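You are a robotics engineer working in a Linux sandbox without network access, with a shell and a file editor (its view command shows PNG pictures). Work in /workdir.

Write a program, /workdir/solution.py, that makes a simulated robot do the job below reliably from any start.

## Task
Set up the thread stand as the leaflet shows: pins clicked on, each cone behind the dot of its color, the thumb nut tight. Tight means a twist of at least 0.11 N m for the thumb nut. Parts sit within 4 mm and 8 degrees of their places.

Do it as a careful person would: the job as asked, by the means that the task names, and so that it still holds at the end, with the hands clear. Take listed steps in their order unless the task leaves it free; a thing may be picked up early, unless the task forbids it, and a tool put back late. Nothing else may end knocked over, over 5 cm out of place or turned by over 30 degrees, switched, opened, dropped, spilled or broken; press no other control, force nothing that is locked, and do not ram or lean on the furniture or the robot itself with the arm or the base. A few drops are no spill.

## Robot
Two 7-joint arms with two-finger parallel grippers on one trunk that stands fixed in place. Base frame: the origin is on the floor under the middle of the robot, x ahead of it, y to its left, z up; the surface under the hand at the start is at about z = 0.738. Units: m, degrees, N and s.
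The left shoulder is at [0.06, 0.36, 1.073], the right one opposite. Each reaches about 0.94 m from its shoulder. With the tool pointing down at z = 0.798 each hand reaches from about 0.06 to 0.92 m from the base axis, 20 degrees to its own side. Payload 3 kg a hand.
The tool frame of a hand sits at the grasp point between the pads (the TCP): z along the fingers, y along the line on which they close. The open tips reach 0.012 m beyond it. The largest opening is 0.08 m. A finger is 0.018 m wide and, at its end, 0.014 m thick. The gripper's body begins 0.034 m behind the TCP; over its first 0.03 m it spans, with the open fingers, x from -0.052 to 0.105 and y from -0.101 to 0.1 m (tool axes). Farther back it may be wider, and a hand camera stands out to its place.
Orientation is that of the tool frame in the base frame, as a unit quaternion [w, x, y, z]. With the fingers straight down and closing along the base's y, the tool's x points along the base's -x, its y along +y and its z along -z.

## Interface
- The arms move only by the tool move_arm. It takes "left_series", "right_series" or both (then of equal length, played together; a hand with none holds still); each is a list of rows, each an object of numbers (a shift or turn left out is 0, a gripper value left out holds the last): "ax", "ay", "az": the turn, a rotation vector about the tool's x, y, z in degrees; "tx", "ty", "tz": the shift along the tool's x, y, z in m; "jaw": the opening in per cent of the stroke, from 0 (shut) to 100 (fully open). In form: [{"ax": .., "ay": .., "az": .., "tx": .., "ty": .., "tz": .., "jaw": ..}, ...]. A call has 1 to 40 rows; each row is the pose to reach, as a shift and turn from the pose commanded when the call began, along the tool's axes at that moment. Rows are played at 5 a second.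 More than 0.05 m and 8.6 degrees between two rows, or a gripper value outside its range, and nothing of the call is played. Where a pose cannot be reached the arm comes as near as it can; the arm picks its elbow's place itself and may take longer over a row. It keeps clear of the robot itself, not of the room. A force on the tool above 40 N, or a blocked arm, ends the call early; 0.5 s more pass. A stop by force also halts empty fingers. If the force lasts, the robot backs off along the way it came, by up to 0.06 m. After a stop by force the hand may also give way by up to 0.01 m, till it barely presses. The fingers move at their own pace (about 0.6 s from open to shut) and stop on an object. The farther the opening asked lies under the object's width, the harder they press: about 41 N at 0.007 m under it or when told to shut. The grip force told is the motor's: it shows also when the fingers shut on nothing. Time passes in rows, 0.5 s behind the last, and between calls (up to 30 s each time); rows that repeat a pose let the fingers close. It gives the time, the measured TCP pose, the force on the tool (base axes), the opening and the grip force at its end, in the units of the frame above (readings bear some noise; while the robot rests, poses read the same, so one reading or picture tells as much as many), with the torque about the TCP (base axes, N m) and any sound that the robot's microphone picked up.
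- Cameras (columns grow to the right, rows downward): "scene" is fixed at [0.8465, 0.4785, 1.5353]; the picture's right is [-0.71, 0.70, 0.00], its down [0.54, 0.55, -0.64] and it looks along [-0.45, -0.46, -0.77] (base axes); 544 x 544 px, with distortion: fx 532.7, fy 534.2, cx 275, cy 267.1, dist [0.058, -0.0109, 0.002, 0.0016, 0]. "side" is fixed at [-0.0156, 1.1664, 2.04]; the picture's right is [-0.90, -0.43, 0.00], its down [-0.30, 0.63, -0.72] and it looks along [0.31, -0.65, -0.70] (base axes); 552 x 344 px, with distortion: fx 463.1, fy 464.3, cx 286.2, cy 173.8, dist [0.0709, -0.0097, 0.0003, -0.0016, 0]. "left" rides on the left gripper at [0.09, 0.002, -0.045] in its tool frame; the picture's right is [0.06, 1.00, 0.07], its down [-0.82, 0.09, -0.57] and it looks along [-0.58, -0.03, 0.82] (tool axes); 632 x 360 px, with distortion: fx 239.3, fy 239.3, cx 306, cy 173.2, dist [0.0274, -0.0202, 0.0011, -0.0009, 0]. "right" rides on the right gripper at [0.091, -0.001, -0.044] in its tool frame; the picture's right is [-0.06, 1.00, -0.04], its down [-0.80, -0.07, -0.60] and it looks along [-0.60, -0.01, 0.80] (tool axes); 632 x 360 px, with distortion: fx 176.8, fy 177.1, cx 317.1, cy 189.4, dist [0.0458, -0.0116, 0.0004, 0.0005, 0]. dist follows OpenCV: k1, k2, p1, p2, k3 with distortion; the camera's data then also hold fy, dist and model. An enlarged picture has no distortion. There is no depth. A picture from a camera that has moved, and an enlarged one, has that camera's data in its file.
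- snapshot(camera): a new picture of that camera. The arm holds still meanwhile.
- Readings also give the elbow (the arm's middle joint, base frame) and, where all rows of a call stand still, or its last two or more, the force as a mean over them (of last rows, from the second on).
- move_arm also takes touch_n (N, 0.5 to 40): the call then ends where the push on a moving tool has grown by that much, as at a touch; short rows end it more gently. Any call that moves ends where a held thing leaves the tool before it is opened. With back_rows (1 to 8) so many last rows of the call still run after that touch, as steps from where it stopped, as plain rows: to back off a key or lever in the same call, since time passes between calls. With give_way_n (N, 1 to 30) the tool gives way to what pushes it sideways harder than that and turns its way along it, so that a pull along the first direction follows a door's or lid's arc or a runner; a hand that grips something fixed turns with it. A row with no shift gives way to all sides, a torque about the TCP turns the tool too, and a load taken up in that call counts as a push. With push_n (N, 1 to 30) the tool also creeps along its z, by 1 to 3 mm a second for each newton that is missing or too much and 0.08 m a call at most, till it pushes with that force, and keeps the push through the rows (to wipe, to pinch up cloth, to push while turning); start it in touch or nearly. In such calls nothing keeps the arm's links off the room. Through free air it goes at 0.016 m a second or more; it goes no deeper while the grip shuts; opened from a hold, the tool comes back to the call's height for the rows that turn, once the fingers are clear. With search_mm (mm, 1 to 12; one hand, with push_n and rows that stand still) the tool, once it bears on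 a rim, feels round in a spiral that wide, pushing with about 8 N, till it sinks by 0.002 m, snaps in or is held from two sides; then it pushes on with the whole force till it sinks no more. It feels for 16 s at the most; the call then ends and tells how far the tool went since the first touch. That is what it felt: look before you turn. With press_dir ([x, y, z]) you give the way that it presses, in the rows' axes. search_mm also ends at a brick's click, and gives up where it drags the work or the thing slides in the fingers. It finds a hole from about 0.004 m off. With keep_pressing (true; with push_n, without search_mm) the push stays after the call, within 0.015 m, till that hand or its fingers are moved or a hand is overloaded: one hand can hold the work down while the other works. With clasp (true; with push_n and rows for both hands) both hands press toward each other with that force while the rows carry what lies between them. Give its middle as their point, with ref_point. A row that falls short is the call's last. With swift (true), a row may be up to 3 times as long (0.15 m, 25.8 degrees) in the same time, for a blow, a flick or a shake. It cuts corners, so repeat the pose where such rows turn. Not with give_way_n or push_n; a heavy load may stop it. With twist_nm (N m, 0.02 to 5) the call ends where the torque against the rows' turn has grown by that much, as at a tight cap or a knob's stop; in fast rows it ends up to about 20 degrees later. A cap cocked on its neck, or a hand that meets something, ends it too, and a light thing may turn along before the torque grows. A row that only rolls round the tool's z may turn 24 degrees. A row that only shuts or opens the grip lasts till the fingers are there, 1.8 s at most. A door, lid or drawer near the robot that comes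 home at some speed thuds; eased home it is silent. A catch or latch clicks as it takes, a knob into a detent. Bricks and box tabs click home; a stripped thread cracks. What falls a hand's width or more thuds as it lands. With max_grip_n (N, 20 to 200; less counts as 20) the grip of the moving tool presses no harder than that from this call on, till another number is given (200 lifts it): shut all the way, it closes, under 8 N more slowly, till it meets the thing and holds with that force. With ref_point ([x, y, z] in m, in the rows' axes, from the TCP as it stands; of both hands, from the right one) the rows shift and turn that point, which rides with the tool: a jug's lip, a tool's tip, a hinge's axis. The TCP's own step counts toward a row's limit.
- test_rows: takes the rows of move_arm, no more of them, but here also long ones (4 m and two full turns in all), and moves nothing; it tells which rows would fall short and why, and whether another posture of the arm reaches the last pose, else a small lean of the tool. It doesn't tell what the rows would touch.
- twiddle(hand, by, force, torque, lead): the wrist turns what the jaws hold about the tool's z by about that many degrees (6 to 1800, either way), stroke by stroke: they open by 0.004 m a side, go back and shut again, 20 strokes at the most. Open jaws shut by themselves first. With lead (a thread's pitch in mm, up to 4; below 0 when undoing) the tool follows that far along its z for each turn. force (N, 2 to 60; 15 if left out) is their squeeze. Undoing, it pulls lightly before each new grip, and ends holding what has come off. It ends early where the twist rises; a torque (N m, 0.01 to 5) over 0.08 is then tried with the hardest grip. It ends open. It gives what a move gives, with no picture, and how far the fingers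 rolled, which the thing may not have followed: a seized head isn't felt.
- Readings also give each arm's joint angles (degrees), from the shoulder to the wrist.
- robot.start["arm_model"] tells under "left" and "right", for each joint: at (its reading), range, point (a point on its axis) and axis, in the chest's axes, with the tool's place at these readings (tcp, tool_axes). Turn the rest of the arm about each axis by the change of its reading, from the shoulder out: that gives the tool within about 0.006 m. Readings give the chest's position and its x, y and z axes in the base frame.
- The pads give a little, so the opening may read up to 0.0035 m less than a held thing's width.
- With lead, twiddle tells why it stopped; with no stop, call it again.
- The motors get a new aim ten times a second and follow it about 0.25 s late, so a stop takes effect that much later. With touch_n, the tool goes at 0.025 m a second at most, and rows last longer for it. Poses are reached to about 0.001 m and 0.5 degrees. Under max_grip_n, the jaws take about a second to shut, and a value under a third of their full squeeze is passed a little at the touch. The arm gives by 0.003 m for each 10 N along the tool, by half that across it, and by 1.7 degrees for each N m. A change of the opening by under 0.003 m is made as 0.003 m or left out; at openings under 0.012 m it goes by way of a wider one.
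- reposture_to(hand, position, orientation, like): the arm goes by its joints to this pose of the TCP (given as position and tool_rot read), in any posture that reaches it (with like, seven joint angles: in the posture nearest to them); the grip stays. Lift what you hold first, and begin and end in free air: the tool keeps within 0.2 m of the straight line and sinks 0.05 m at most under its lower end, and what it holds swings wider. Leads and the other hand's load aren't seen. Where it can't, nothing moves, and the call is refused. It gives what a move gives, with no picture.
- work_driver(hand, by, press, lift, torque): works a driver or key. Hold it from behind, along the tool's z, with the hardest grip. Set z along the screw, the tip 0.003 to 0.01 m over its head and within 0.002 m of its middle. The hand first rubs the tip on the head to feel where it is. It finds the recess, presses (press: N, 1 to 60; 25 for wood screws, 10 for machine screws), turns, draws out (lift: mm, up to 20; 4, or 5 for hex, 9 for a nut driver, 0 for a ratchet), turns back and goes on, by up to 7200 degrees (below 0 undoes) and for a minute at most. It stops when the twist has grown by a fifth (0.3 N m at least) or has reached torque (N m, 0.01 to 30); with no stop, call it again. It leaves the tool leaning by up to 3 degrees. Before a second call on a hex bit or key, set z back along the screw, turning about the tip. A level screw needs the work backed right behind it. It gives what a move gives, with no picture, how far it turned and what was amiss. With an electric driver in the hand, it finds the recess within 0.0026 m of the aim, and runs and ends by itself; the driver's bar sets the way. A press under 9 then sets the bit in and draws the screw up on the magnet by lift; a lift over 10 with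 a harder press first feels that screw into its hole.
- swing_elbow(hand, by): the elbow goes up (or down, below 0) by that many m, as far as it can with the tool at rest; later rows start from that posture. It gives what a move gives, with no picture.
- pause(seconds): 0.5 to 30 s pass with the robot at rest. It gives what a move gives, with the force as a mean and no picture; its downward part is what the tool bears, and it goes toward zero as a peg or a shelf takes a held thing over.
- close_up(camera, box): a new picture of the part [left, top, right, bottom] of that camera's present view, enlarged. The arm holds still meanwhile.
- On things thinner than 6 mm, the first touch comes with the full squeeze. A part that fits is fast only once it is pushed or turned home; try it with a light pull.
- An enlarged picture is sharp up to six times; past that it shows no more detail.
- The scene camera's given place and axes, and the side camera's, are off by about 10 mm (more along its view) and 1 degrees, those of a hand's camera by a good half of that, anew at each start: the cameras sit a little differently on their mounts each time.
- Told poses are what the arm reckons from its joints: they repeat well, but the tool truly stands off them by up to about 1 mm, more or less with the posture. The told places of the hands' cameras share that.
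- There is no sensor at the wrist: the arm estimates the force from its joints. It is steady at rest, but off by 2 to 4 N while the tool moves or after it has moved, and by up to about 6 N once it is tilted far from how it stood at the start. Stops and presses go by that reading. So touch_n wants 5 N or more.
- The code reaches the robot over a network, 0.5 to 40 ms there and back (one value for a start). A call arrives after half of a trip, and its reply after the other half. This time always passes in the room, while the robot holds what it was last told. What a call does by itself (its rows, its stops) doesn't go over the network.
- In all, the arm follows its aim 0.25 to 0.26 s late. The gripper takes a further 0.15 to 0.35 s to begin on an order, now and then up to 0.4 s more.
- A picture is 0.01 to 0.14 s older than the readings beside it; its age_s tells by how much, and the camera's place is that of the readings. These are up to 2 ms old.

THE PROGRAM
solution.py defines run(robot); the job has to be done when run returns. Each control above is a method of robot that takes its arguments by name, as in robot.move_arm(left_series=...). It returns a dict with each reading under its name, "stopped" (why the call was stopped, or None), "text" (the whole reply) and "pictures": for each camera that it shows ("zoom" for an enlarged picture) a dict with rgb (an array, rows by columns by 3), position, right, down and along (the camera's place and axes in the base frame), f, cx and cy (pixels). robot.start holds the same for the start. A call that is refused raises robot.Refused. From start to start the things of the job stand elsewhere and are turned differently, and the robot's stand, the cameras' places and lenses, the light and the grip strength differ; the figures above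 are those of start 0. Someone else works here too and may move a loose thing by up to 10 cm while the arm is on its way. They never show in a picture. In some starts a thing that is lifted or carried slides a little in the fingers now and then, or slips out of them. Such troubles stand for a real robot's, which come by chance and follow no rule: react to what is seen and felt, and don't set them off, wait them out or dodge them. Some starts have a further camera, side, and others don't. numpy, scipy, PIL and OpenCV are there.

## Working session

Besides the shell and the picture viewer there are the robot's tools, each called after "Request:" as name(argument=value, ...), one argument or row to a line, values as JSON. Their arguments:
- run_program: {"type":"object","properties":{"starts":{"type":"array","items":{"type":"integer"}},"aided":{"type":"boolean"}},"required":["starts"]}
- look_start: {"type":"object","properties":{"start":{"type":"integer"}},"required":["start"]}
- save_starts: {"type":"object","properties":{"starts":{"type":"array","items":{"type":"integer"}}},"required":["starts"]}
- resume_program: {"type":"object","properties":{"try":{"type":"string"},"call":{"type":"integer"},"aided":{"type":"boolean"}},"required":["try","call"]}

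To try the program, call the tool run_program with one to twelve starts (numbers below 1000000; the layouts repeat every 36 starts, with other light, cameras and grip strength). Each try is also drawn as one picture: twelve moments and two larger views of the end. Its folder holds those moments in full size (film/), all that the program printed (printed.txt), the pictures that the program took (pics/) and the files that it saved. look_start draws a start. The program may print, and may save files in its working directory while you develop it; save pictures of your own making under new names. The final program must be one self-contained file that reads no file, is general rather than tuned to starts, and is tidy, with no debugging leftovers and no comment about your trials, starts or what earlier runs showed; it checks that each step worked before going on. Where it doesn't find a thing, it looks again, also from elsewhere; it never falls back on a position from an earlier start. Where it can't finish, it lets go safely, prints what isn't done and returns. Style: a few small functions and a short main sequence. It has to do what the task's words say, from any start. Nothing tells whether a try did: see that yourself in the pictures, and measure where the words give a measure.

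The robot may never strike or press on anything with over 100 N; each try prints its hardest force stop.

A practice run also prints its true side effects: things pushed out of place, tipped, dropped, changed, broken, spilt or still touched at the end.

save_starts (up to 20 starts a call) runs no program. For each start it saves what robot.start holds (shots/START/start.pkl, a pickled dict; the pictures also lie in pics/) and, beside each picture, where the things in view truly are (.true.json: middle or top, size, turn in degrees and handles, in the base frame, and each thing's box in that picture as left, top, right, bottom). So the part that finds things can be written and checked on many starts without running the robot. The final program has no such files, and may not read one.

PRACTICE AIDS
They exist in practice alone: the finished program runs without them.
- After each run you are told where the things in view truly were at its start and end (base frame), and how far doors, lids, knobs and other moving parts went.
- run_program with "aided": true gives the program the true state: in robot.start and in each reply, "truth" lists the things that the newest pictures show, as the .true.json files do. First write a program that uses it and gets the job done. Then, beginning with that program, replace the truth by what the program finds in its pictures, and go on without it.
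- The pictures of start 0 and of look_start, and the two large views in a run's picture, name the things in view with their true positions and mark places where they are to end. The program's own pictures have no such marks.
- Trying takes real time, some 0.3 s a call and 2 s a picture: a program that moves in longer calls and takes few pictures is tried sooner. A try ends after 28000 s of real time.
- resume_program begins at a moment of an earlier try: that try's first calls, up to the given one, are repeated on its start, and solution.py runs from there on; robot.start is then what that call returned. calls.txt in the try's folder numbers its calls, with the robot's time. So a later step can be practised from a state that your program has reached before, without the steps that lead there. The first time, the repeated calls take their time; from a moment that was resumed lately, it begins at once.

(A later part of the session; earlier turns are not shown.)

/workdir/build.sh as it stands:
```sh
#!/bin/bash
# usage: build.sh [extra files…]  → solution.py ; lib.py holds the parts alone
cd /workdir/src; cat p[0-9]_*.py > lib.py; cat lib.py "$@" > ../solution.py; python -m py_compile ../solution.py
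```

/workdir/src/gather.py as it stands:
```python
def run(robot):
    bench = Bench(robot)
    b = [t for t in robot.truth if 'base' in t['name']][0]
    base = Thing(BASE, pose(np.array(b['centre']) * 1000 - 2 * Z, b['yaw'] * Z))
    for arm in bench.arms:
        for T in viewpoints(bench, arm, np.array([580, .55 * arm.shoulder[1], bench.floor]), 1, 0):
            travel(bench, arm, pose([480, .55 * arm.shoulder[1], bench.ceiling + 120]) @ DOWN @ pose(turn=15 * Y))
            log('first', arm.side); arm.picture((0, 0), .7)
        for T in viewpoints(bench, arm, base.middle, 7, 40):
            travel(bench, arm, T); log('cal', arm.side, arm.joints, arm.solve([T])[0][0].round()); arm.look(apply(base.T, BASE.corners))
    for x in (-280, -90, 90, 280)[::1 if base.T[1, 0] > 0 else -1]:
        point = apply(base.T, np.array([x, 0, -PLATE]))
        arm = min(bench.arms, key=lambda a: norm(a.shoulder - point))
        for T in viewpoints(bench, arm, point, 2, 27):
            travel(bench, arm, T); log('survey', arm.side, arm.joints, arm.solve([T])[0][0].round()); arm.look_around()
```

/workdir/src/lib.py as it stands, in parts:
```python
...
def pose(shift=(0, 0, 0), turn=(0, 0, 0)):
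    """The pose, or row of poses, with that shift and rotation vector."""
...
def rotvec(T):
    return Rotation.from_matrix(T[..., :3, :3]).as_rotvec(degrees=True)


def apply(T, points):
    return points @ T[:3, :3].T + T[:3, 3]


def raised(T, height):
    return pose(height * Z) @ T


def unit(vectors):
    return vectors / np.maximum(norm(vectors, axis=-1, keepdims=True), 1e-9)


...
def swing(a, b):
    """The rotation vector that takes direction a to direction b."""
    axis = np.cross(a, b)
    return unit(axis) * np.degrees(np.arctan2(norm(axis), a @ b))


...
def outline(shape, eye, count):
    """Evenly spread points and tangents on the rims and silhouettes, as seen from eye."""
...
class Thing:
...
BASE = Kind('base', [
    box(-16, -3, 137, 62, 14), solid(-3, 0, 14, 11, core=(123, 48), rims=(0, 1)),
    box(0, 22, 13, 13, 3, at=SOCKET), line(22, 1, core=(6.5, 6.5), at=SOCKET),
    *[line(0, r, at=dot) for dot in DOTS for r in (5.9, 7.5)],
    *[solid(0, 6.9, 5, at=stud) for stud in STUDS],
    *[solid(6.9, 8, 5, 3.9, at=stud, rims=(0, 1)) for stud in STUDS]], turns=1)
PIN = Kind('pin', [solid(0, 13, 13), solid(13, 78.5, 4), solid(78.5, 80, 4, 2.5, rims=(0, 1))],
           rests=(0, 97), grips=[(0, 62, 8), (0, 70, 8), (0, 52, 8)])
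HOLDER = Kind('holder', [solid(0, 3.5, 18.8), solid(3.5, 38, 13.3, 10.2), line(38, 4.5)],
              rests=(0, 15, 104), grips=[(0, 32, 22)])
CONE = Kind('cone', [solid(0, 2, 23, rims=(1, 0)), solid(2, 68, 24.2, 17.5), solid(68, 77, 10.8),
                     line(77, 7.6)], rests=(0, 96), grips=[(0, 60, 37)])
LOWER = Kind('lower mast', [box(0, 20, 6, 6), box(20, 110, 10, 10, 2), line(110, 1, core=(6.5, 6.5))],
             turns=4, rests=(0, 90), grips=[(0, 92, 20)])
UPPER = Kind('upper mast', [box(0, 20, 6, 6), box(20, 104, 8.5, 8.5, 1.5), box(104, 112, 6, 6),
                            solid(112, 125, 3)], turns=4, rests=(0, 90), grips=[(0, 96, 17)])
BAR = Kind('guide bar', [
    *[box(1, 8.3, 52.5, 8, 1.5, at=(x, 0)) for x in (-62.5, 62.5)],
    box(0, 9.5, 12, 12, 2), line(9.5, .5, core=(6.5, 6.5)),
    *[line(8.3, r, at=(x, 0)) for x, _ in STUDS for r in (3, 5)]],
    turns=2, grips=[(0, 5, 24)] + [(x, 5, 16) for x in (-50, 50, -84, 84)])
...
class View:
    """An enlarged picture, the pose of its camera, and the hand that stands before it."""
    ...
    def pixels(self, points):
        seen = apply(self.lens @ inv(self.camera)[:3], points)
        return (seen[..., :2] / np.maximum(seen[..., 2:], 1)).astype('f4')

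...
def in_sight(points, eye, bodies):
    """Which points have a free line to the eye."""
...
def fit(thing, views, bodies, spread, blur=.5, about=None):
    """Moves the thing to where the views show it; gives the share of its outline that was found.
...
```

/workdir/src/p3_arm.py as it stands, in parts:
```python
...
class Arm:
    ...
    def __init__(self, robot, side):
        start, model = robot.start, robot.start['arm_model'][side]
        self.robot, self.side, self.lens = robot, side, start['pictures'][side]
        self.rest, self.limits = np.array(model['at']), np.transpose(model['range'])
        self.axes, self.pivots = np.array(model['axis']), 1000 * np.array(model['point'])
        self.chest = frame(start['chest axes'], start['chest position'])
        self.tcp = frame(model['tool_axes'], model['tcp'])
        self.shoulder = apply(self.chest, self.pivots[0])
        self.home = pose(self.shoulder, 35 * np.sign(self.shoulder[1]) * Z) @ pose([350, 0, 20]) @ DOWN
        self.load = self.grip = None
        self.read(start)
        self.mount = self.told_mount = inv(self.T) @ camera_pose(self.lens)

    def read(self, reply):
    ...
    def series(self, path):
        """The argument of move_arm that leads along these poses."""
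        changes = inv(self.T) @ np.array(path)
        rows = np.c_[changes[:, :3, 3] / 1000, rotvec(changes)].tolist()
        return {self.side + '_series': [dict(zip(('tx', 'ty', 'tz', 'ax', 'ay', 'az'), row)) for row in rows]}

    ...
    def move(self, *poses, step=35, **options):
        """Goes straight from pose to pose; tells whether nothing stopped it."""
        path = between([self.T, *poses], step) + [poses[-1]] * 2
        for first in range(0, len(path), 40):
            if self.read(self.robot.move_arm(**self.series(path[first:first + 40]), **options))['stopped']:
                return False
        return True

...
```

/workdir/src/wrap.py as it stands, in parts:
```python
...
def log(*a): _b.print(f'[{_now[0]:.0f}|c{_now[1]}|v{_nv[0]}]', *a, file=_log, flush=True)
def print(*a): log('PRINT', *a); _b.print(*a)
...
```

Request:
run_program(
  starts=[0,3,9,11,23,28],
  aided=true,
)

```text
start 0: the program ran to its end; ended at 130 s after 114 calls; force stops 0; side effects: none; picture: runs/008_start0/film.png
truly, at the start (base frame, m): thread stand base middle [0.466, 0.098, 0.765], turned -89.0 degrees; cone holder middle [0.59, -0.263, 0.764], turned -81.0 degrees; red thread cone middle [0.381, 0.372, 0.783], turned -141.0 degrees; cone holder middle [0.383, -0.242, 0.764], turned 102.0 degrees; blue thread cone middle [0.527, 0.306, 0.783], turned 96.0 degrees; cone holder middle [0.454, -0.17, 0.764], turned 141.0 degrees; yellow thread cone middle [0.432, 0.271, 0.783], turned 132.0 degrees; cone holder middle [0.528, -0.231, 0.764], turned 2.0 degrees; black thread cone middle [0.457, 0.379, 0.783], turned -83.0 degrees; lower mast middle [0.594, -0.136, 0.801], turned -89.0 degrees; upper mast middle [0.595, -0.216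, 0.809], turned -89.0 degrees; thread guide bar middle [0.591, 0.101, 0.758], turned 82.0 degrees; spool pin middle [0.337, 0.193, 0.754], turned 57.0 degrees; spool pin middle [0.338, 0.106, 0.785], turned 150.0 degrees; spool pin middle [0.338, 0.023, 0.785], turned 128.0 degrees; spool pin middle [0.365, -0.045, 0.785], turned 74.0 degrees
truly, at the end (base frame, m): thread stand base middle [0.466, 0.098, 0.765], turned -89.0 degrees; cone holder middle [0.59, -0.263, 0.764], turned -81.0 degrees; red thread cone middle [0.381, 0.372, 0.783], turned -141.0 degrees; cone holder middle [0.383, -0.242, 0.764], turned 102.0 degrees; blue thread cone middle [0.527, 0.306, 0.783], turned 96.0 degrees; cone holder middle [0.454, -0.17, 0.764], turned 141.0 degrees; yellow thread cone middle [0.432, 0.271, 0.783], turned 132.0 degrees; cone holder middle [0.528, -0.231, 0.764], turned 2.0 degrees; black thread cone middle [0.457, 0.379, 0.783], turned -83.0 degrees; lower mast middle [0.594, -0.136, 0.801], turned -89.0 degrees; upper mast middle [0.595, -0.216, 0.809], turned -89.0 degrees; thread guide bar middle [0.591, 0.101, 0.758], turned 82.0 degrees; spool pin middle [0.337, 0.193, 0.754], turned 57.0 degrees; spool pin middle [0.338, 0.106, 0.785], turned 150.0 degrees; spool pin middle [0.338, 0.023, 0.785], turned 128.0 degrees; spool pin middle [0.365, -0.045, 0.785], turned 74.0 degrees
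reposture
reposture
reposture
reposture
reposture
reposture

start 3: the program ran to its end; ended at 130 s after 118 calls; force stops 0; side effects: none; picture: runs/008_start3/film.png
truly, at the start (base frame, m): thread stand base middle [0.655, -0.004, 0.766], turned -136.0 degrees; cone holder middle [0.676, -0.159, 0.765], turned -173.0 degrees; red thread cone middle [0.944, 0.258, 0.785], turned -117.0 degrees; cone holder middle [0.42, -0.054, 0.765], turned -79.0 degrees; blue thread cone middle [0.862, 0.312, 0.785], turned 162.0 degrees; cone holder middle [0.466, -0.155, 0.765], turned -119.0 degrees; yellow thread cone middle [0.9, 0.127, 0.785], turned 178.0 degrees; cone holder middle [0.541, -0.311, 0.762], turned -123.0 degrees; black thread cone middle [0.849, 0.19, 0.785], turned 81.0 degrees; lower mast middle [0.559, -0.236, 0.802], turned 134.0 degrees; upper mast middle [0.619, -0.184, 0.81], turned -39.0 degrees; thread guide bar middle [0.776, -0.036, 0.759], turned 50.0 degrees; spool pin middle [0.684, 0.216, 0.786], turned -38.0 degrees; spool pin middle [0.627, 0.18, 0.786], turned 96.0 degrees; spool pin middle [0.586, 0.103, 0.786], turned 136.0 degrees; spool pin middle [0.477, 0.002, 0.755], turned 16.0 degrees
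truly, at the end (base frame, m): thread stand base middle [0.655, -0.004, 0.766], turned -136.0 degrees; cone holder middle [0.676, -0.159, 0.765], turned -173.0 degrees; red thread cone middle [0.944, 0.258, 0.785], turned -117.0 degrees; cone holder middle [0.42, -0.054, 0.765], turned -79.0 degrees; blue thread cone middle [0.862, 0.312, 0.785], turned 162.0 degrees; cone holder middle [0.466, -0.155, 0.765], turned -119.0 degrees; yellow thread cone middle [0.9, 0.127, 0.785], turned 178.0 degrees; cone holder middle [0.541, -0.311, 0.762], turned -123.0 degrees; black thread cone middle [0.849, 0.19, 0.785], turned 81.0 degrees; lower mast middle [0.559, -0.236, 0.802], turned 134.0 degrees; upper mast middle [0.619, -0.184, 0.81], turned -39.0 degrees; thread guide bar middle [0.776, -0.036, 0.759], turned 50.0 degrees; spool pin middle [0.684, 0.216, 0.786], turned -38.0 degrees; spool pin middle [0.627, 0.18, 0.786], turned 96.0 degrees; spool pin middle [0.586, 0.103, 0.786], turned 136.0 degrees; spool pin middle [0.477, 0.002, 0.755], turned 16.0 degrees
reposture
reposture
reposture
reposture
reposture
reposture
reposture
reposture

start 9: the program ran to its end; ended at 58 s after 49 calls; force stops 0; side effects: none; picture: runs/008_start9/film.png
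truly, at the start (base frame, m): thread stand base middle [0.481, 0.533, 0.759], turned -89.0 degrees; cone holder middle [0.368, 0.186, 0.755], turned 149.0 degrees; red thread cone middle [0.433, 0.764, 0.777], turned 48.0 degrees; cone holder middle [0.447, 0.331, 0.758], turned 97.0 degrees; blue thread cone middle [0.561, 0.748, 0.777], turned 35.0 degrees; cone holder middle [0.405, 0.297, 0.758], turned 39.0 degrees; yellow thread cone middle [0.509, 0.861, 0.777], turned -175.0 degrees; cone holder middle [0.64, 0.199, 0.756], turned -16.0 degrees; black thread cone middle [0.368, 0.839, 0.777], turned 77.0 degrees; lower mast middle [0.615, 0.335, 0.795], turned -88.0 degrees; upper mast middle [0.618, 0.256, 0.803], turned -79.0 degrees; thread guide bar middle [0.624, 0.528, 0.752], turned -77.0 degrees; spool pin middle [0.363, 0.676, 0.748], turned 4.0 degrees; spool pin middle [0.362, 0.602, 0.748], turned 137.0 degrees; spool pin middle [0.356, 0.495, 0.748], turned -48.0 degrees; spool pin middle [0.36, 0.425, 0.779], turned -95.0 degrees
truly, at the end (base frame, m): thread stand base middle [0.481, 0.533, 0.759], turned -89.0 degrees; cone holder middle [0.368, 0.186, 0.755], turned 149.0 degrees; red thread cone middle [0.433, 0.764, 0.777], turned 48.0 degrees; cone holder middle [0.447, 0.331, 0.758], turned 97.0 degrees; blue thread cone middle [0.561, 0.748, 0.777], turned 35.0 degrees; cone holder middle [0.405, 0.297, 0.758], turned 39.0 degrees; yellow thread cone middle [0.509, 0.861, 0.777], turned -175.0 degrees; cone holder middle [0.64, 0.199, 0.756], turned -16.0 degrees; black thread cone middle [0.368, 0.839, 0.777], turned 77.0 degrees; lower mast middle [0.615, 0.335, 0.795], turned -88.0 degrees; upper mast middle [0.618, 0.256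, 0.803], turned -79.0 degrees; thread guide bar middle [0.624, 0.528, 0.752], turned -77.0 degrees; spool pin middle [0.363, 0.676, 0.748], turned 4.0 degrees; spool pin middle [0.362, 0.602, 0.748], turned 137.0 degrees; spool pin middle [0.356, 0.495, 0.748], turned -48.0 degrees; spool pin middle [0.36, 0.425, 0.779], turned -95.0 degrees
reposture
, arm.joints, arm.solve([T])[0][0].round()); arm.look(apply(base.T, BASE.corners))
    ~~~~~~^^^^^^^^^^^^^^^
  File "solution.py", line 458, in travel
    arm.read(arm.robot.reposture_to(hand=arm.side, position=(path[1, :3, 3] / 1000).tolist(),
             ~~~~~~~~~~~~~~~~~~~~~~^^^^^^^^^^^^^^^^^^^^^^^^^^^^^^^^^^^^^^^^^^^^^^^^^^^^^^^^^^
                                    orientation=[w, x, y, z], like=arm.solve(path[1:])[0][0].tolist()))
                                    ^^^^^^^^^^^^^^^^^^^^^^^^^^^^^^^^^^^^^^^^^^^^^^^^^^^^^^^^^^^^^^^^^^
  File "solution.py", line 511, in f
    r = getattr(s._r, n)(**k); _now[0] = r.get('time', _now[0]); _now[1] += 1
           ~~~~~~~~~~~~^^
Refused: it found no way there; nothing moved

start 11: the program ran to its end; ended at 131 s after 116 calls; force stops 0; side effects: none; picture: runs/008_start11/film.png
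truly, at the start (base frame, m): thread stand base middle [0.576, -0.025, 0.774], turned 92.0 degrees; cone holder middle [0.451, -0.204, 0.773], turned -172.0 degrees; red thread cone middle [0.587, 0.27, 0.792], turned -145.0 degrees; cone holder middle [0.427, -0.26, 0.773], turned -65.0 degrees; blue thread cone middle [0.529, 0.378, 0.792], turned -2.0 degrees; cone holder middle [0.588, -0.261, 0.773], turned 8.0 degrees; yellow thread cone middle [0.656, 0.282, 0.792], turned -99.0 degrees; cone holder middle [0.501, -0.198, 0.773], turned -28.0 degrees; black thread cone middle [0.614, 0.355, 0.792], turned -13.0 degrees; lower mast middle [0.692, -0.246, 0.81], turned -174.0 degrees; upper mast middle [0.697, -0.166, 0.818], turned 86.0 degrees; thread guide bar middle [0.722, 0.042, 0.767], turned 81.0 degrees; spool pin middle [0.463, 0.223, 0.763], turned 133.0 degrees; spool pin middle [0.475, 0.142, 0.763], turned -30.0 degrees; spool pin middle [0.458, 0.066, 0.763], turned -12.0 degrees; spool pin middle [0.446, -0.097, 0.763], turned 4.0 degrees
truly, at the end (base frame, m): thread stand base middle [0.576, -0.025, 0.774], turned 92.0 degrees; cone holder middle [0.451, -0.204, 0.773], turned -172.0 degrees; red thread cone middle [0.587, 0.27, 0.792], turned -145.0 degrees; cone holder middle [0.427, -0.26, 0.773], turned -65.0 degrees; blue thread cone middle [0.529, 0.378, 0.792], turned -2.0 degrees; cone holder middle [0.588, -0.261, 0.773], turned 8.0 degrees; yellow thread cone middle [0.656, 0.282, 0.792], turned -99.0 degrees; cone holder middle [0.501, -0.198, 0.773], turned -28.0 degrees; black thread cone middle [0.614, 0.355, 0.792], turned -13.0 degrees; lower mast middle [0.692, -0.246, 0.81], turned -174.0 degrees; upper mast middle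 [0.697, -0.166, 0.818], turned 86.0 degrees; thread guide bar middle [0.722, 0.042, 0.767], turned 81.0 degrees; spool pin middle [0.463, 0.223, 0.763], turned 133.0 degrees; spool pin middle [0.475, 0.142, 0.763], turned -30.0 degrees; spool pin middle [0.458, 0.066, 0.763], turned -12.0 degrees; spool pin middle [0.446, -0.097, 0.763], turned 4.0 degrees
reposture
reposture
reposture
reposture
reposture
reposture
reposture

start 23: the program ran to its end; ended at 136 s after 112 calls; force stops 0; side effects: none; picture: runs/008_start23/film.png
truly, at the start (base frame, m): thread stand base middle [0.68, -0.07, 0.773], turned -136.0 degrees; cone holder middle [0.43, -0.319, 0.772], turned -61.0 degrees; red thread cone middle [0.795, 0.083, 0.791], turned -144.0 degrees; cone holder middle [0.383, -0.145, 0.772], turned -125.0 degrees; blue thread cone middle [0.858, -0.039, 0.791], turned 133.0 degrees; cone holder middle [0.418, -0.047, 0.772], turned -170.0 degrees; yellow thread cone middle [0.916, 0.064, 0.791], turned -8.0 degrees; cone holder middle [0.329, -0.157, 0.772], turned -55.0 degrees; black thread cone middle [0.87, 0.162, 0.791], turned -50.0 degrees; lower mast middle [0.55, -0.31, 0.809], turned -47.0 degrees; upper mast middle [0.483, -0.354, 0.816], turned 33.0 degrees; thread guide bar middle [0.736, -0.194, 0.766], turned -147.0 degrees; spool pin middle [0.73, 0.115, 0.762], turned -42.0 degrees; spool pin middle [0.641, 0.064, 0.762], turned -167.0 degrees; spool pin middle [0.564, 0.027, 0.793], turned 164.0 degrees; spool pin middle [0.498, -0.046, 0.762], turned -165.0 degrees
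truly, at the end (base frame, m): thread stand base middle [0.68, -0.07, 0.773], turned -136.0 degrees; cone holder middle [0.43, -0.319, 0.772], turned -61.0 degrees; red thread cone middle [0.795, 0.083, 0.791], turned -144.0 degrees; cone holder middle [0.383, -0.145, 0.772], turned -125.0 degrees; blue thread cone middle [0.858, -0.039, 0.791], turned 133.0 degrees; cone holder middle [0.418, -0.047, 0.772], turned -170.0 degrees; yellow thread cone middle [0.916, 0.064, 0.791], turned -8.0 degrees; cone holder middle [0.329, -0.157, 0.772], turned -55.0 degrees; black thread cone middle [0.87, 0.162, 0.791], turned -50.0 degrees; lower mast middle [0.55, -0.31, 0.809], turned -47.0 degrees; upper mast middle [0.483, -0.354, 0.816], turned 33.0 degrees; thread guide bar middle [0.736, -0.194, 0.766], turned -147.0 degrees; spool pin middle [0.73, 0.115, 0.762], turned -42.0 degrees; spool pin middle [0.641, 0.064, 0.762], turned -167.0 degrees; spool pin middle [0.564, 0.027, 0.793], turned 164.0 degrees; spool pin middle [0.498, -0.046, 0.762], turned -165.0 degrees
reposture
reposture
reposture
reposture
reposture

start 28: the program ran to its end; ended at 135 s after 116 calls; force stops 0; side effects: none; picture: runs/008_start28/film.png
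truly, at the start (base frame, m): thread stand base middle [0.655, -0.111, 0.772], turned -130.0 degrees; cone holder middle [0.376, -0.213, 0.771], turned 81.0 degrees; red thread cone middle [0.865, -0.007, 0.791], turned 34.0 degrees; cone holder middle [0.342, -0.113, 0.768], turned -115.0 degrees; blue thread cone middle [0.863, 0.09, 0.791], turned -108.0 degrees; cone holder middle [0.605, -0.316, 0.771], turned 65.0 degrees; yellow thread cone middle [0.808, 0.15, 0.791], turned -23.0 degrees; cone holder middle [0.324, -0.225, 0.771], turned 83.0 degrees; black thread cone middle [0.762, 0.047, 0.791], turned -57.0 degrees; lower mast middle [0.496, -0.383, 0.808], turned -40.0 degrees; upper mast middle [0.557, -0.332, 0.816], turned 120.0 degrees; thread guide bar middle [0.725, -0.182, 0.765], turned -136.0 degrees; spool pin middle [0.691, 0.107, 0.761], turned 3.0 degrees; spool pin middle [0.583, 0.029, 0.792], turned -88.0 degrees; spool pin middle [0.555, -0.021, 0.761], turned -147.0 degrees; spool pin middle [0.472, -0.052, 0.792], turned -133.0 degrees
truly, at the end (base frame, m): thread stand base middle [0.655, -0.111, 0.772], turned -130.0 degrees; cone holder middle [0.376, -0.213, 0.771], turned 81.0 degrees; red thread cone middle [0.865, -0.007, 0.791], turned 34.0 degrees; cone holder middle [0.342, -0.113, 0.768], turned -115.0 degrees; blue thread cone middle [0.863, 0.09, 0.791], turned -108.0 degrees; cone holder middle [0.605, -0.316, 0.771], turned 65.0 degrees; yellow thread cone middle [0.808, 0.15, 0.791], turned -23.0 degrees; cone holder middle [0.324, -0.225, 0.771], turned 83.0 degrees; black thread cone middle [0.762, 0.047, 0.791], turned -57.0 degrees; lower mast middle [0.496, -0.383, 0.808], turned -40.0 degrees; upper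 mast middle [0.557, -0.332, 0.816], turned 120.0 degrees; thread guide bar middle [0.725, -0.182, 0.765], turned -136.0 degrees; spool pin middle [0.691, 0.107, 0.761], turned 3.0 degrees; spool pin middle [0.583, 0.029, 0.792], turned -88.0 degrees; spool pin middle [0.555, -0.021, 0.761], turned -147.0 degrees; spool pin middle [0.472, -0.052, 0.792], turned -133.0 degrees
reposture
reposture
reposture
reposture
reposture
reposture
reposture
```

```bash
cd /workdir && cut -c1-330 runs/008_start0/log.txt; tail -22 runs/008_start9/log.txt | head -8 | cut -c1-330
```

```text
[6|c4|v0] first left
[6|c6|v1] short left hand would fall short: row 10, 11 (row 10: joint 7 at its end (1 is at the shoulder); short by 0.001 m and 30.0 degrees; another posture of the arm reaches the last pose)
[6|c6|v1] PRINT reposture
[14|c9|v1] cal left [  16.9   -1.3   -4.6  122.9   24.    51.7 -181.7] [  11.   -1.    1.  123.   24.   51. -182.]
[17|c12|v2] cal left [  33.9   17.1   16.6   97.   -27.    71.  -150.1] [  21.   19.   32.   97.  -32.   73. -147.]
[21|c15|v3] cal left [ 32.  -16.5  15.6 140.  -37.7  54.  -80.4] [  6. -21.  40. 141. -27.  49. -88.]
[25|c18|v4] cal left [ 23.7  36.6   3.2  64.2  -4.9 119.9 -33.9] [ 17.  37.  14.  64.  -9. 120. -31.]
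[28|c21|v5] cal left [ 12.1 -26.4  -5.2 144.1  14.8  75.  -27.8] [ 10. -26.  -3. 144.  15.  76. -29.]
[31|c24|v6] cal left [ 24.   12.6  28.4 101.   -3.3  88.7  83.7] [ 22.  13.  31. 101.  -4.  88.  84.]
[34|c27|v7] cal left [  1.6   7.7  10.2 111.4  37.4  78.2  88.2] [ 12.   8.  -1. 111.  39.  79.  87.]
[43|c32|v8] first right
[43|c34|v9] short right hand would fall short: row 10, 11, 12, 13, 14 (row 10: joint 7 at its end (1 is at the shoulder); short by 0.006 m and 59.0 degrees; another posture of the arm reaches the last pose)
[43|c34|v9] PRINT reposture
[51|c37|v9] cal right [  36.1   19.2   34.9   99.9  -33.7   56.3 -184.7] [  38.   19.   33.  100.  -33.   56. -185.]
[55|c40|v10] cal right [   7.6   12.7   22.9  107.6   13.4   47.4 -158.8] [  18.   12.   11.  108.   17.   48. -161.]
[58|c43|v11] cal right [  13.1   -7.1   35.4  136.9  -24.    16.9 -139.4] [  12.   -7.   36.  137.  -24.   17. -139.]
[63|c46|v12] cal right [ 13.3  23.2  19.7  85.7  -1.   92.2 -56.6] [ 20.  22.  11.  86.   2.  92. -59.]
[66|c49|v13] cal right [ 31.3  -2.2  36.5 123.7 -41.5  69.9 -33.3] [ 26.  -2.  42. 123. -42.  71. -33.]
[70|c52|v14] cal right [ 35.    8.3  36.7 107.6 -16.2  83.7  46.5] [ 35.   8.  37. 108. -16.  84.  47.]
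[74|c55|v15] cal right [16.1 23.2 23.6 91.1 23.9 81.9 62.6] [23. 22. 15. 91. 27. 83. 61.]
[74|c57|v16] short right hand would fall short: row 10, 11, 12, 13 (row 10: joint 7 at its end (1 is at the shoulder); short by 0.004 m and 70.0 degrees; another posture of the arm reaches the last pose)
[74|c57|v16] PRINT reposture
[82|c60|v16] survey right [  17.9   -0.7   21.4  121.7  -32.9   60.3 -123.7] [  23.   -1.   16.  122.  -33.   60. -124.]
[88|c66|v20] survey right [  9.5  10.4   8.7 103.4   9.  100.1  17.2] [ 13.  10.   5. 104.  10. 100.  17.]
[92|c73|v24] short left hand would fall short: row 10, 11 (row 10: the arm would meet the robot's body; short by 0.011 m and 88.0 degrees; another posture of the arm reaches the last pose)
[92|c73|v24] PRINT reposture
[98|c76|v24] survey left [ 10.5  -4.4  44.2 125.8 -37.4  59.8 -75.2] [  7.  -5.  48. 126. -37.  60. -76.]
[98|c81|v28] short left hand would fall short: row 10, 11, 12 (row 10: joint 2, 7 at its end (1 is at the shoulder); short by 0.002 m and 34.0 degrees; another posture of the arm reaches the last pose)
[98|c81|v28] PRINT reposture
[104|c84|v28] survey left [ 23.4 -29.3   8.2 150.5  38.2  56.7  39.6] [ 25. -29.   7. 150.  38.  56.  40.]
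[104|c89|v32] short left hand would fall short: row 10, 11, 12 (row 10: joint 7 at its end (1 is at the shoulder); short by 0.002 m and 66.0 degrees; another posture of the arm reaches the last pose)
[104|c89|v32] PRINT reposture
[111|c92|v32] survey left [  6.3 -33.   30.7 153.5 -23.1  42.  -99.3] [   6.  -33.   31.  153.  -23.   42. -100.]
[117|c98|v36] survey left [-15.4 -20.7  12.1 138.3  21.9  85.4 -11.3] [  8. -21.  -9. 139.  16.  83.  -6.]
[124|c104|v40] survey left [   7.   -20.3   12.3  144.   -29.1   47.  -142.2] [   0.  -21.   19.  144.  -26.   46. -144.]
[130|c110|v44] survey left [ -9.4   5.4   7.2 109.4  -2.2 100.2  -2. ] [  2.   5.  -5. 110.  -1. 100.  -3.]
[130|c114|v48] cpu 2
[52|c39|v11] cal right [ 54.7  30.8  -1.7  85.   25.6  58.8 -19.2] [ 46.  31.   9.  85.  20.  58. -16.]
[55|c42|v12] cal right [71.5 36.3 -7.9 76.7  4.6 57.3  3.5] [58. 36. 10. 77. -9. 58. 10.]
[57|c45|v13] cal right [ 72.9  22.7  -5.7 101.2  19.3  37.4  24.4] [ 56.  23.  13. 102.   8.  36.  32.]
[57|c47|v14] short right hand would fall short: row 3, 4 (row 3: the arm would meet the other arm; short by 0.017 m and 3.0 degrees; no clear posture reaches the last pose from here; it does with the tool turned by [26.0, 15.0, 5.0] degrees about the base axes)
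[57|c47|v14] PRINT reposture
[58|c48|v14] PRINT , arm.joints, arm.solve([T])[0][0].round()); arm.look(apply(base.T, BASE.corners))
    ~~~~~~^^^^^^^^^^^^^^^
  File "solution.py", line 458, in travel
```

```bash
cd /workdir/src && python - <<'E'
import re
s=open('p3_arm.py').read()
s=s.replace("""        rows = np.c_[changes[:, :3, 3] / 1000, rotvec(changes)].tolist()
""","""        turns = rotvec(changes)
        for before, turn in zip(turns, turns[1:]):
            if norm(turn - before) > 180:
                turn -= 360 * unit(turn)
        rows = np.c_[changes[:, :3, 3] / 1000, turns].tolist()
""").replace("range(0, len(path), 40)","range(0, len(path), 23)").replace("first + 40]","first + 23]").replace("35 * np.sign","60 * np.sign")
open('p3_arm.py','w').write(s)
E
cat > p2b_search.py <<'E'
class Relief:
    """The edges in several views, laid on level planes, to search the table for a shape."""

    CELL, SIZE = 2, (560, 360)

    def __init__(self, views, area):
        self.grid = area @ np.diag([self.CELL, self.CELL, 1, 1]) @ pose([-self.SIZE[0] / 2, -self.SIZE[1] / 2, 0])
        self.maps = [(self.edge_map(view), apply(inv(self.grid), view.camera[:3, 3])) for view in views]
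        self.layers = {}

    def edge_map(self, view):
        """For each cell of the table: the edge's doubled direction, and whether the view shows it."""
        fine = self.grid @ np.diag([.5, .5, 1, 1]) @ pose([-.5, -.5, 0])
        warp = inv((view.lens @ (inv(view.camera) @ fine)[:3])[:, [0, 1, 3]]), (2 * self.SIZE[0], 2 * self.SIZE[1])
        shades = cv2.warpPerspective(np.log(view.rgb + np.float32(40)), *warp)
        shown = cv2.erode(cv2.warpPerspective(np.ones(view.rgb.shape[:2], 'u1'), *warp), np.ones((7, 7)))
        slope = ((cv2.Scharr(shades, -1, 1, 0) + 1j * cv2.Scharr(shades, -1, 0, 1)) ** 2).sum(2) * shown
        slope /= cv2.GaussianBlur(abs(slope), (0, 0), 2) + .6
        field = cv2.GaussianBlur(np.dstack([slope.real, slope.imag, shown]), (0, 0), .8)
        return cv2.resize(field, self.SIZE, interpolation=cv2.INTER_AREA).astype('f2')

    def layer(self, height):
        """The mean of the views' edges, if all that they show were at this height."""
        if height not in self.layers:
            total = 0
            for field, eye in self.maps:
                share = height / eye[2]
                total += cv2.warpAffine(field.astype('f4'), np.c_[np.eye(2) * (1 - share), eye[:2] * share], self.SIZE)
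            self.layers[height] = np.pad((total[..., 0] + 1j * total[..., 1]) / (total[..., 2] + 1), 150)
        return self.layers[height]

    def scores(self, points, tangents):
        """How well the outline fits at each cell; its edges must show in every direction."""
        phases = (tangents[:, 1] + 1j * tangents[:, 0]) ** 2
        groups = np.round(np.angle(phases / phases[0]) / np.pi).astype(int) % 2
        sums = np.zeros((2, *self.SIZE[::-1]), 'c8')
        for point, phase, group in zip(points, phases, groups):
            x, y = 150 + np.round(point[:2] / self.CELL).astype(int)
            sums[group] += self.layer(4 * round(point[2] / 4))[y:y + self.SIZE[1], x:x + self.SIZE[0]] * complex(phase)
        return np.sqrt(sums.real.clip(0).prod(0)) / len(points)

    def candidates(self, kind, tilt, height, count):
        """The likeliest poses of a shape that rests at that tilt, that high over the table."""
        rest = pose(turn=tilt * Y) @ pose(-kind.middle)
        rest = raised(rest, height - apply(rest, kind.corners)[:, 2].min())
        eye = apply(inv(rest), 600 * Z)
        points, tangents = outline(kind.shape, eye, 130)
        tangents = tangents @ rest[:3, :3].T
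        seen = in_sight(points, eye, [(np.eye(4), kind.shape)]) & (abs(tangents[:, 2]) < .6)
        points, tangents = apply(rest, points[seen]), tangents[seen]
        period = 360 / (1 if tilt else kind.turns)
        yaws = np.arange(0, period, 150 / kind.radius if tilt > 30 or period < 360 and kind.turns < 24 or kind.turns == 1 else 30)
        best, which = np.zeros((2, *self.SIZE[::-1]))
        for yaw in yaws:
            turned = pose(turn=yaw * Z)
            score = self.scores(apply(turned, points), apply(turned, tangents))
            which[score > best], best = yaw, np.maximum(best, score)
        ys, xs = np.nonzero((best == cv2.dilate(best, np.ones((9, 9)))) & (best > 0))
        top = np.argsort(-best[ys, xs])[:count]
        self.last = best[ys, xs][top]
        return [pose(apply(self.grid, np.array([x, y, 0])), which[y, x] * Z + swing(X, unit(self.grid[:3, 0]))) @ rest
                for x, y in zip(xs[top], ys[top])]


E
sed -i 's/p\[0-9\]_\*.py/p[0-9]*.py/' ../build.sh; LC_ALL=C ls p[0-9]*.py; sed -i 's/^cd .workdir.src;/export LC_ALL=C; cd \/workdir\/src;/' ../build.sh; ../build.sh gather.py wrap.py
cat > off.py <<'E'
import sys,pickle,glob,time,re,os
sys.path.insert(0,'/workdir/src')
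from lib import *
import lib
np.set_printoptions(suppress=True,precision=2,linewidth=200)
def views(run,idx=None):
    out=[];f=open(f'/workdir/runs/{run}/views.pkl','rb')
    while True:
        try:d=pickle.load(f)
        except Exception:return out
        v=View.__new__(View);v.__dict__.update(d);v.n=len(out)
        if idx is None or v.n in idx: v.rgb=cv2.imdecode(d['jpg'],1)
        out.append(v)
def tags(run,tag):
    return [(int(m[0]),m[1]) for m in re.findall(r'\|v(\d+)\] '+tag+r' (\w+)',open(f'/workdir/runs/{run}/log.txt').read())]
KINDS={'base':BASE,'spool pin':PIN,'holder':HOLDER,'thread cone':CONE,'lower':LOWER,'upper':UPPER,'bar':BAR}
def truth(s):
    import json
    T={}
    for f in glob.glob(f'/workdir/shots/{s}/pics/*.true.json'):
        for t in json.load(open(f))['things']: T[(t['name'],tuple(t['centre']))]=t
    return things_of(T.values())
def things_of(L):
    out=[]
    for t in L:
        k=[v for n,v in KINDS.items() if n in t['name']]
        if not k: continue
        th=Thing(k[0],pose(np.array(t['centre'])*1000,t['yaw']*Z)@pose(turn=t['tilt']*Y)@pose(-(2 if k[0] is BASE else t['size'][2]*500)*Z));th.name=t['name'];th.tilt=t['tilt'];out.append(th)
    return out
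def draw(v,things,z=1,bodies=(),col=(255,0,255)):
    im=cv2.resize(v.rgb,None,fx=z,fy=z,interpolation=cv2.INTER_CUBIC)
    for th in things:
        T,S=(th.T,th.kind.shape) if isinstance(th,Thing) else th
        eye=v.camera[:3,3];P=apply(T,outline(S,apply(inv(T),eye),int(60+3*th.kind.radius) if isinstance(th,Thing) else 1500)[0]);P=P[in_sight(P,eye,[(T,S)])]
        for x,y in (v.pixels(P)+.5)*z-.5:
            if 0<=x<im.shape[1] and 0<=y<im.shape[0]: cv2.circle(im,(int(x*16),int(y*16)),10,col,-1,cv2.LINE_AA,4)
    return im[::-1,::-1]
def mont(ims,cols,out='/workdir/pics/m1.png'):
    ims=list(ims)
    while len(ims)%cols:ims.append(ims[0]*0)
    cv2.imwrite(out,np.vstack([np.hstack(ims[i:i+cols]) for i in range(0,len(ims),cols)])[...,::-1])
def vec(T): return np.r_[T[:3,3],rotvec(T)]
E
cat > t1.py <<'E'
from off import *
ims=[]
for s in(0,3,9,11,23,28):
    run=f'008_start{s}';V=views(run);B=[t for t in truth(s) if t.kind is BASE][0]
    for i,side in tags(run,'first'):
        t=time.time();R=Relief([V[i]],pose([580,200 if side=='left' else -200,743],90*Z));C=R.candidates(BASE,0,2,4);t1=time.time()-t
        res=[]
        for T in C:
            b=Thing(BASE,T);sup=fit(b,[V[i]],[],[5,5,10,.5,.5,2],blur=.8);res.append((sup,b))
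        print(s,side,R.last,np.array([r[0] for r in res]),vec(inv(B.T)@max(res,key=lambda r:r[0])[1].T),round(t1,1),round(time.time()-t,1))
        if side=='left':ims.append(draw(V[i],[max(res,key=lambda r:r[0])[1]]))
mont(ims,3)
E
python t1.py
```

```text
p1_shapes.py
p2_vision.py
p2b_search.py
p3_arm.py
p4_bench.py
0 left [0.16 0.08 0.08 0.07] [0.37 0.27 0.23 0.23] [ -2.28   3.06 -16.08   0.12   0.18   0.64] 4.4 4.6
0 right [0.17 0.09 0.08 0.08] [0.41 0.2  0.19 0.18] [  1.23   0.63 -10.58   0.15   0.35  -0.08] 4.7 4.8
3 left [0.2  0.08 0.08 0.08] [0.53 0.29 0.22 0.22] [ 5.98 -1.34 -3.5  -0.31 -0.19  0.1 ] 5.0 5.1
3 right [0.16 0.08 0.07 0.07] [0.39 0.18 0.26 0.19] [ 4.9  -7.65 -2.8  -0.11  0.15  1.08] 4.4 4.5
9 left [0.16 0.07 0.07 0.07] [0.42 0.17 0.18 0.2 ] [-3.98  4.03 -9.32  0.09  0.8  -0.34] 4.5 4.6
9 right [0.08 0.07 0.07 0.07] [0.27 0.24 0.19 0.3 ] [427.67 -12.89  15.59  -0.39   0.43 -89.83] 4.4 4.4
11 left [0.09 0.08 0.07 0.07] [0.26 0.42 0.29 0.21] [ 1.29 -0.39 17.19 -0.53  0.3   0.69] 4.4 4.5
11 right [0.17 0.09 0.08 0.08] [0.43 0.17 0.25 0.18] [-0.37  4.65 -9.28  0.09 -0.64  0.41] 4.4 4.4
23 left [0.11 0.08 0.08 0.08] [0.54 0.21 0.13 0.2 ] [2.44 1.05 4.91 0.   0.54 0.6 ] 4.6 4.7
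23 right [0.15 0.08 0.08 0.07] [0.44 0.21 0.17 0.15] [-4.52  0.57 -5.03  0.3   0.75  0.19] 4.5 4.6
28 left [0.17 0.08 0.08 0.08] [0.5  0.19 0.28 0.17] [ 8.39 -0.41 -7.37  0.14 -0.22  1.04] 4.5 4.6
28 right [0.1  0.08 0.08 0.08] [0.47 0.19 0.22 0.15] [-3.08  2.2  13.34 -0.03 -0.22 -0.17] 4.3 4.4
```

View /workdir/pics/m1.png

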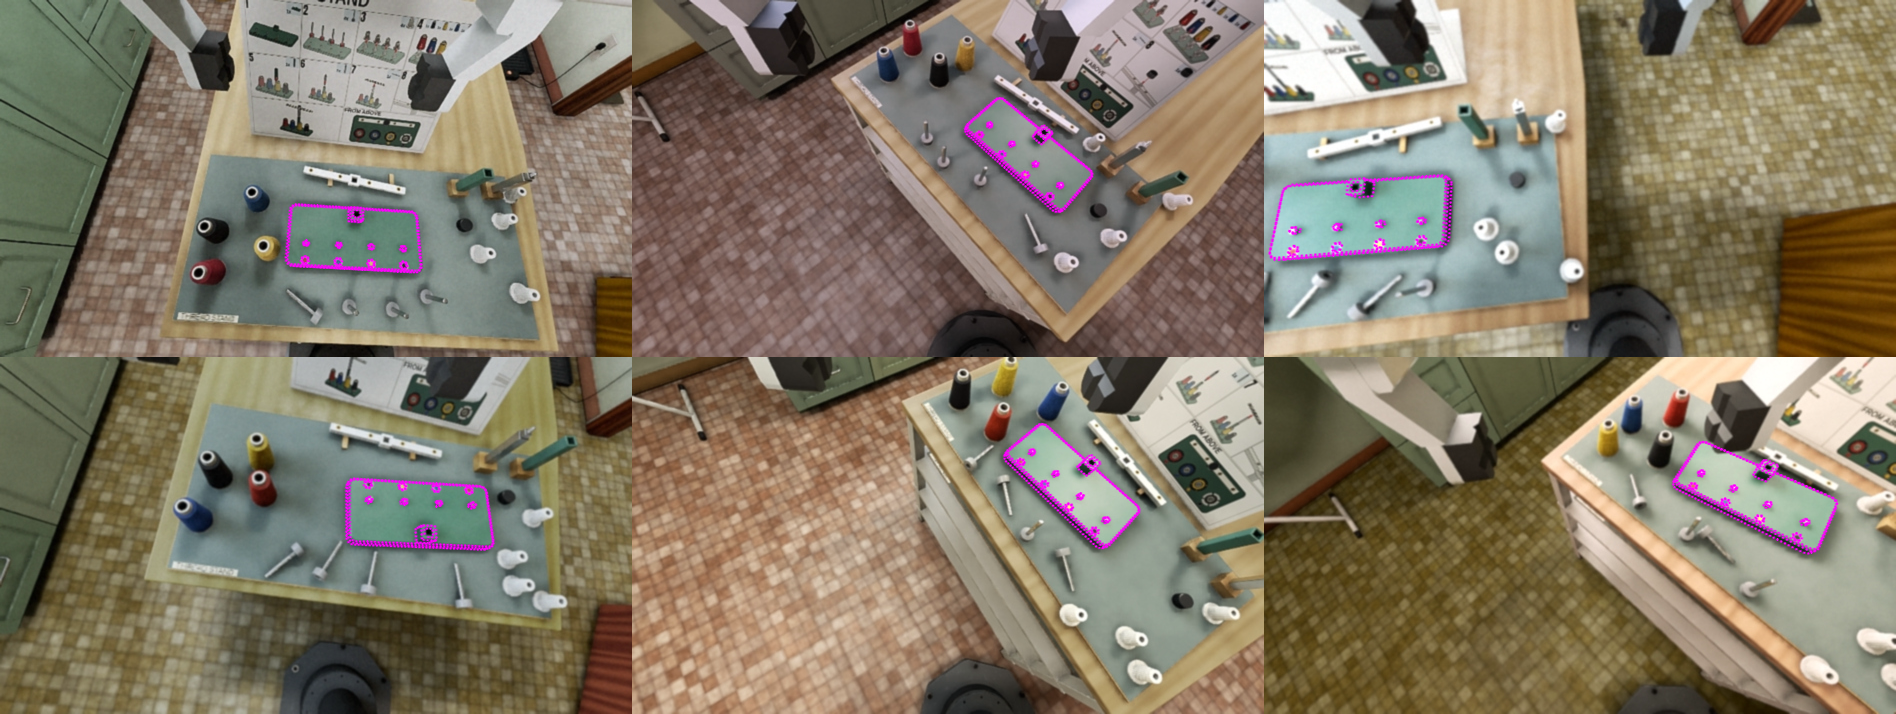

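```bash
cd /workdir/src && python - <<'E'
s=open('p2b_search.py').read()
s=s.replace('''    CELL, SIZE = 2, (560, 360)

    def __init__(self, views, area):
''','''    def __init__(self, views, area, cell):
        self.cell, self.size = cell, (1120 // cell, 720 // cell)
''').replace('self.CELL','self.cell').replace('self.SIZE','self.size').replace('150 / kind.radius','75 * self.cell / kind.radius')
open('p2b_search.py','w').write(s)
E
../build.sh gather.py wrap.py
cat > t2.py <<'E'
from off import *
ims=[];OUT={}
for s in(0,3,9,11,23,28):
    run=f'008_start{s}';V=views(run);B=[t for t in truth(s) if t.kind is BASE][0]
    for i,side in tags(run,'first'):
        R=Relief([V[i]],pose([580,200 if side=='left' else -200,743],90*Z),4);C=R.candidates(BASE,0,2,4)
        print(s,side,R.last,np.array([norm((T-B.T)[:2,3]) for T in C]).round())
        S=[];sups=[];t=time.time()
        for j,sd in tags(run,'cal'):
            if sd!=side or j>=len(V):continue
            R=Relief([V[j]],pose([*B.T[:2,3],743],90*Z),4);T=R.candidates(BASE,0,2,1)[0];res=[]
            for flip in(0,180):
                b=Thing(BASE,T@pose(turn=flip*Z));about=pose(b.middle,swing(Z,unit(V[j].camera[:3,3]-b.middle)))
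                fit(b,[V[j]],[],[3,3,12,.5,.5,1.5],blur=.8,about=about);res.append((fit(b,[V[j]],[],[1,1,2,1,1,1],blur=.4),b))
            sups.append(sorted(round(r[0],2).item() for r in res));sup,b=max(res,key=lambda r:r[0])
            S.append((V[j].camera,inv(V[j].camera)@b.T))
            if len(S)==2 and side=='left':ims.append(draw(V[j],[b]))
        C,Xs=map(np.array,zip(*S))
        def f(x):
            E=inv(B.T@pose(x[6:9],x[9:]))@C@pose(x[:3],x[3:6])@Xs
            return np.c_[E[:,:3,3],rotvec(E)*[2,2,4]].ravel()
        r=least_squares(f,np.zeros(12),loss='soft_l1',f_scale=.5);print('  ',sups,'\n   mount',r.x[:6],'base',r.x[6:],'rms',r.fun.reshape(-1,6).std(0),round(time.time()-t,1))
        OUT[s,side]=pose(r.x[:3],r.x[3:6]),B.T@pose(r.x[6:9],r.x[9:])
pickle.dump(OUT,open('cal.pkl','wb'));mont(ims,3)
E
python t2.py
```

```text
0 left [0.16 0.09 0.09 0.08] [  6. 418. 445. 413.]
   [[0.47, 0.7], [0.48, 0.7], [0.52, 0.72], [0.37, 0.55], [0.44, 0.68], [0.34, 0.69], [0.4, 0.55]] 
   mount [ -1.75   2.19 -11.72  -0.05  -0.22   0.15] base [-0.04  0.26  0.15 -0.04 -0.13  0.35] rms [0.18 0.23 0.39 0.19 0.27 0.11] 5.6
0 right [0.17 0.09 0.09 0.09] [  6. 315. 617. 355.]
   [[0.36, 0.54], [0.49, 0.72], [0.52, 0.72], [0.43, 0.57], [0.33, 0.5], [0.51, 0.74], [0.48, 0.68]] 
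   mount [ 0.38 -2.44 -7.04 -0.43  0.18  0.15] base [ 0.5  -0.36  0.06  0.07 -0.14  0.19] rms [0.3  0.25 0.54 0.25 0.15 0.14] 5.8
3 left [0.18 0.09 0.09 0.08] [  5. 187. 221. 332.]
   [[0.48, 0.72], [0.49, 0.67], [0.38, 0.55], [0.48, 0.73], [0.37, 0.6], [0.43, 0.65], [0.48, 0.66]] 
   mount [-0.75 -1.81  0.74 -0.5   0.1  -0.11] base [ 1.23 -0.22  0.12 -0.12  0.    0.11] rms [0.13 0.11 0.21 0.25 0.24 0.26] 5.4
3 right [0.17 0.09 0.09 0.08] [  8. 223. 187. 393.]
   [[0.39, 0.55], [0.31, 0.45], [0.46, 0.64], [0.54, 0.75], [0.44, 0.59], [0.4, 0.56], [0.36, 0.55]] 
   mount [-4.07  6.95 -4.91  0.25 -0.    0.65] base [0.88 0.49 0.29 0.04 0.04 0.37] rms [0.25 0.1  0.17 0.33 0.19 0.17] 5.8
9 left [0.16 0.08 0.08 0.08] [  6. 131. 537. 270.]
   [[0.27, 0.42], [0.45, 0.63], [0.33, 0.44], [0.47, 0.67], [0.34, 0.46], [0.31, 0.45], [0.35, 0.44]] 
   mount [-2.55  1.72 -0.82  0.18  0.03  0.25] base [-0.16  1.27 -1.66  0.11 -0.1  -0.61] rms [0.28 0.17 0.74 0.49 0.39 0.25] 5.8
9 right [0.08 0.08 0.08 0.08] [1093.  461.  637.  347.]
   [[0.4, 0.53], [0.42, 0.6], [0.43, 0.6], [0.4, 0.59], [0.39, 0.62]] 
   mount [-1.02 -2.88  1.04 -0.61  0.33 -0.52] base [ 0.95  0.88 -0.09  0.28  0.02  0.05] rms [0.15 0.12 0.22 0.33 0.07 0.3 ] 4.1
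11 left [0.09 0.09 0.08 0.08] [131.   8. 214. 244.]
   [[0.4, 0.55], [0.39, 0.59], [0.4, 0.59], [0.14, 0.19], [0.48, 0.69], [0.38, 0.52], [0.3, 0.47]] 
   mount [ 3.63 -3.68  8.63  0.15 -0.04  1.03] base [-0.16  0.03 -0.01  0.1  -0.41 -0.23] rms [142.35  44.33   4.55   0.52   0.5   17.28] 5.4
11 right [0.18 0.1  0.09 0.09] [  4. 209. 142. 131.]
   [[0.42, 0.6], [0.47, 0.67], [0.38, 0.54], [0.46, 0.66], [0.34, 0.49], [0.33, 0.47], [0.39, 0.6]] 
   mount [ 2.9   7.81 -0.19  0.01  0.08 -0.33] base [ 0.16 -0.02  0.07  0.09  0.02  0.55] rms [0.06 0.1  0.1  0.43 0.24 0.17] 6.5
23 left [0.13 0.09 0.08 0.08] [ 16. 355. 260. 656.]
   [[0.44, 0.68], [0.44, 0.62], [0.33, 0.51], [0.39, 0.59], [0.39, 0.63], [0.47, 0.66], [0.45, 0.63]] 
   mount [ 2.55 -1.8  10.25 -0.09 -0.22 -0.13] base [ 0.09 -0.3  -0.38  0.02 -0.05  0.07] rms [0.1  0.09 0.14 0.14 0.18 0.13] 6.3
23 right [0.15 0.1  0.08 0.08] [ 10.  24. 277. 314.]
   [[0.41, 0.54], [0.32, 0.43], [0.2, 0.32], [0.4, 0.51], [0.3, 0.43], [0.41, 0.59], [0.42, 0.55]] 
   mount [-2.47  1.64  2.21  0.27  0.14  0.38] base [ 0.31 -0.44 -0.73  0.29  0.13 -0.12] rms [0.24 0.11 0.8  0.97 0.61 0.43] 5.7
28 left [0.17 0.09 0.08 0.08] [  9. 277. 711. 124.]
   [[0.49, 0.66], [0.38, 0.55], [0.29, 0.4], [0.46, 0.65], [0.41, 0.57], [0.47, 0.63], [0.3, 0.43]] 
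   mount [ 6.9   6.05 -3.29 -0.34 -0.07  0.66] base [ 0.63 -0.77  0.25 -0.01 -0.08  0.04] rms [0.23 0.14 0.32 0.41 0.26 0.18] 6.0
28 right [0.12 0.09 0.09 0.09] [ 17.  22. 370. 271.]
   [[0.38, 0.55], [0.42, 0.6], [0.32, 0.46], [0.45, 0.6], [0.48, 0.66], [0.47, 0.67], [0.31, 0.46]] 
   mount [ 0.93 -8.95  5.02 -0.1  -0.39 -0.08] base [-0.83  0.14  0.05  0.08  0.12 -0.16] rms [0.16 0.35 0.37 0.55 0.19 0.24] 5.5
```

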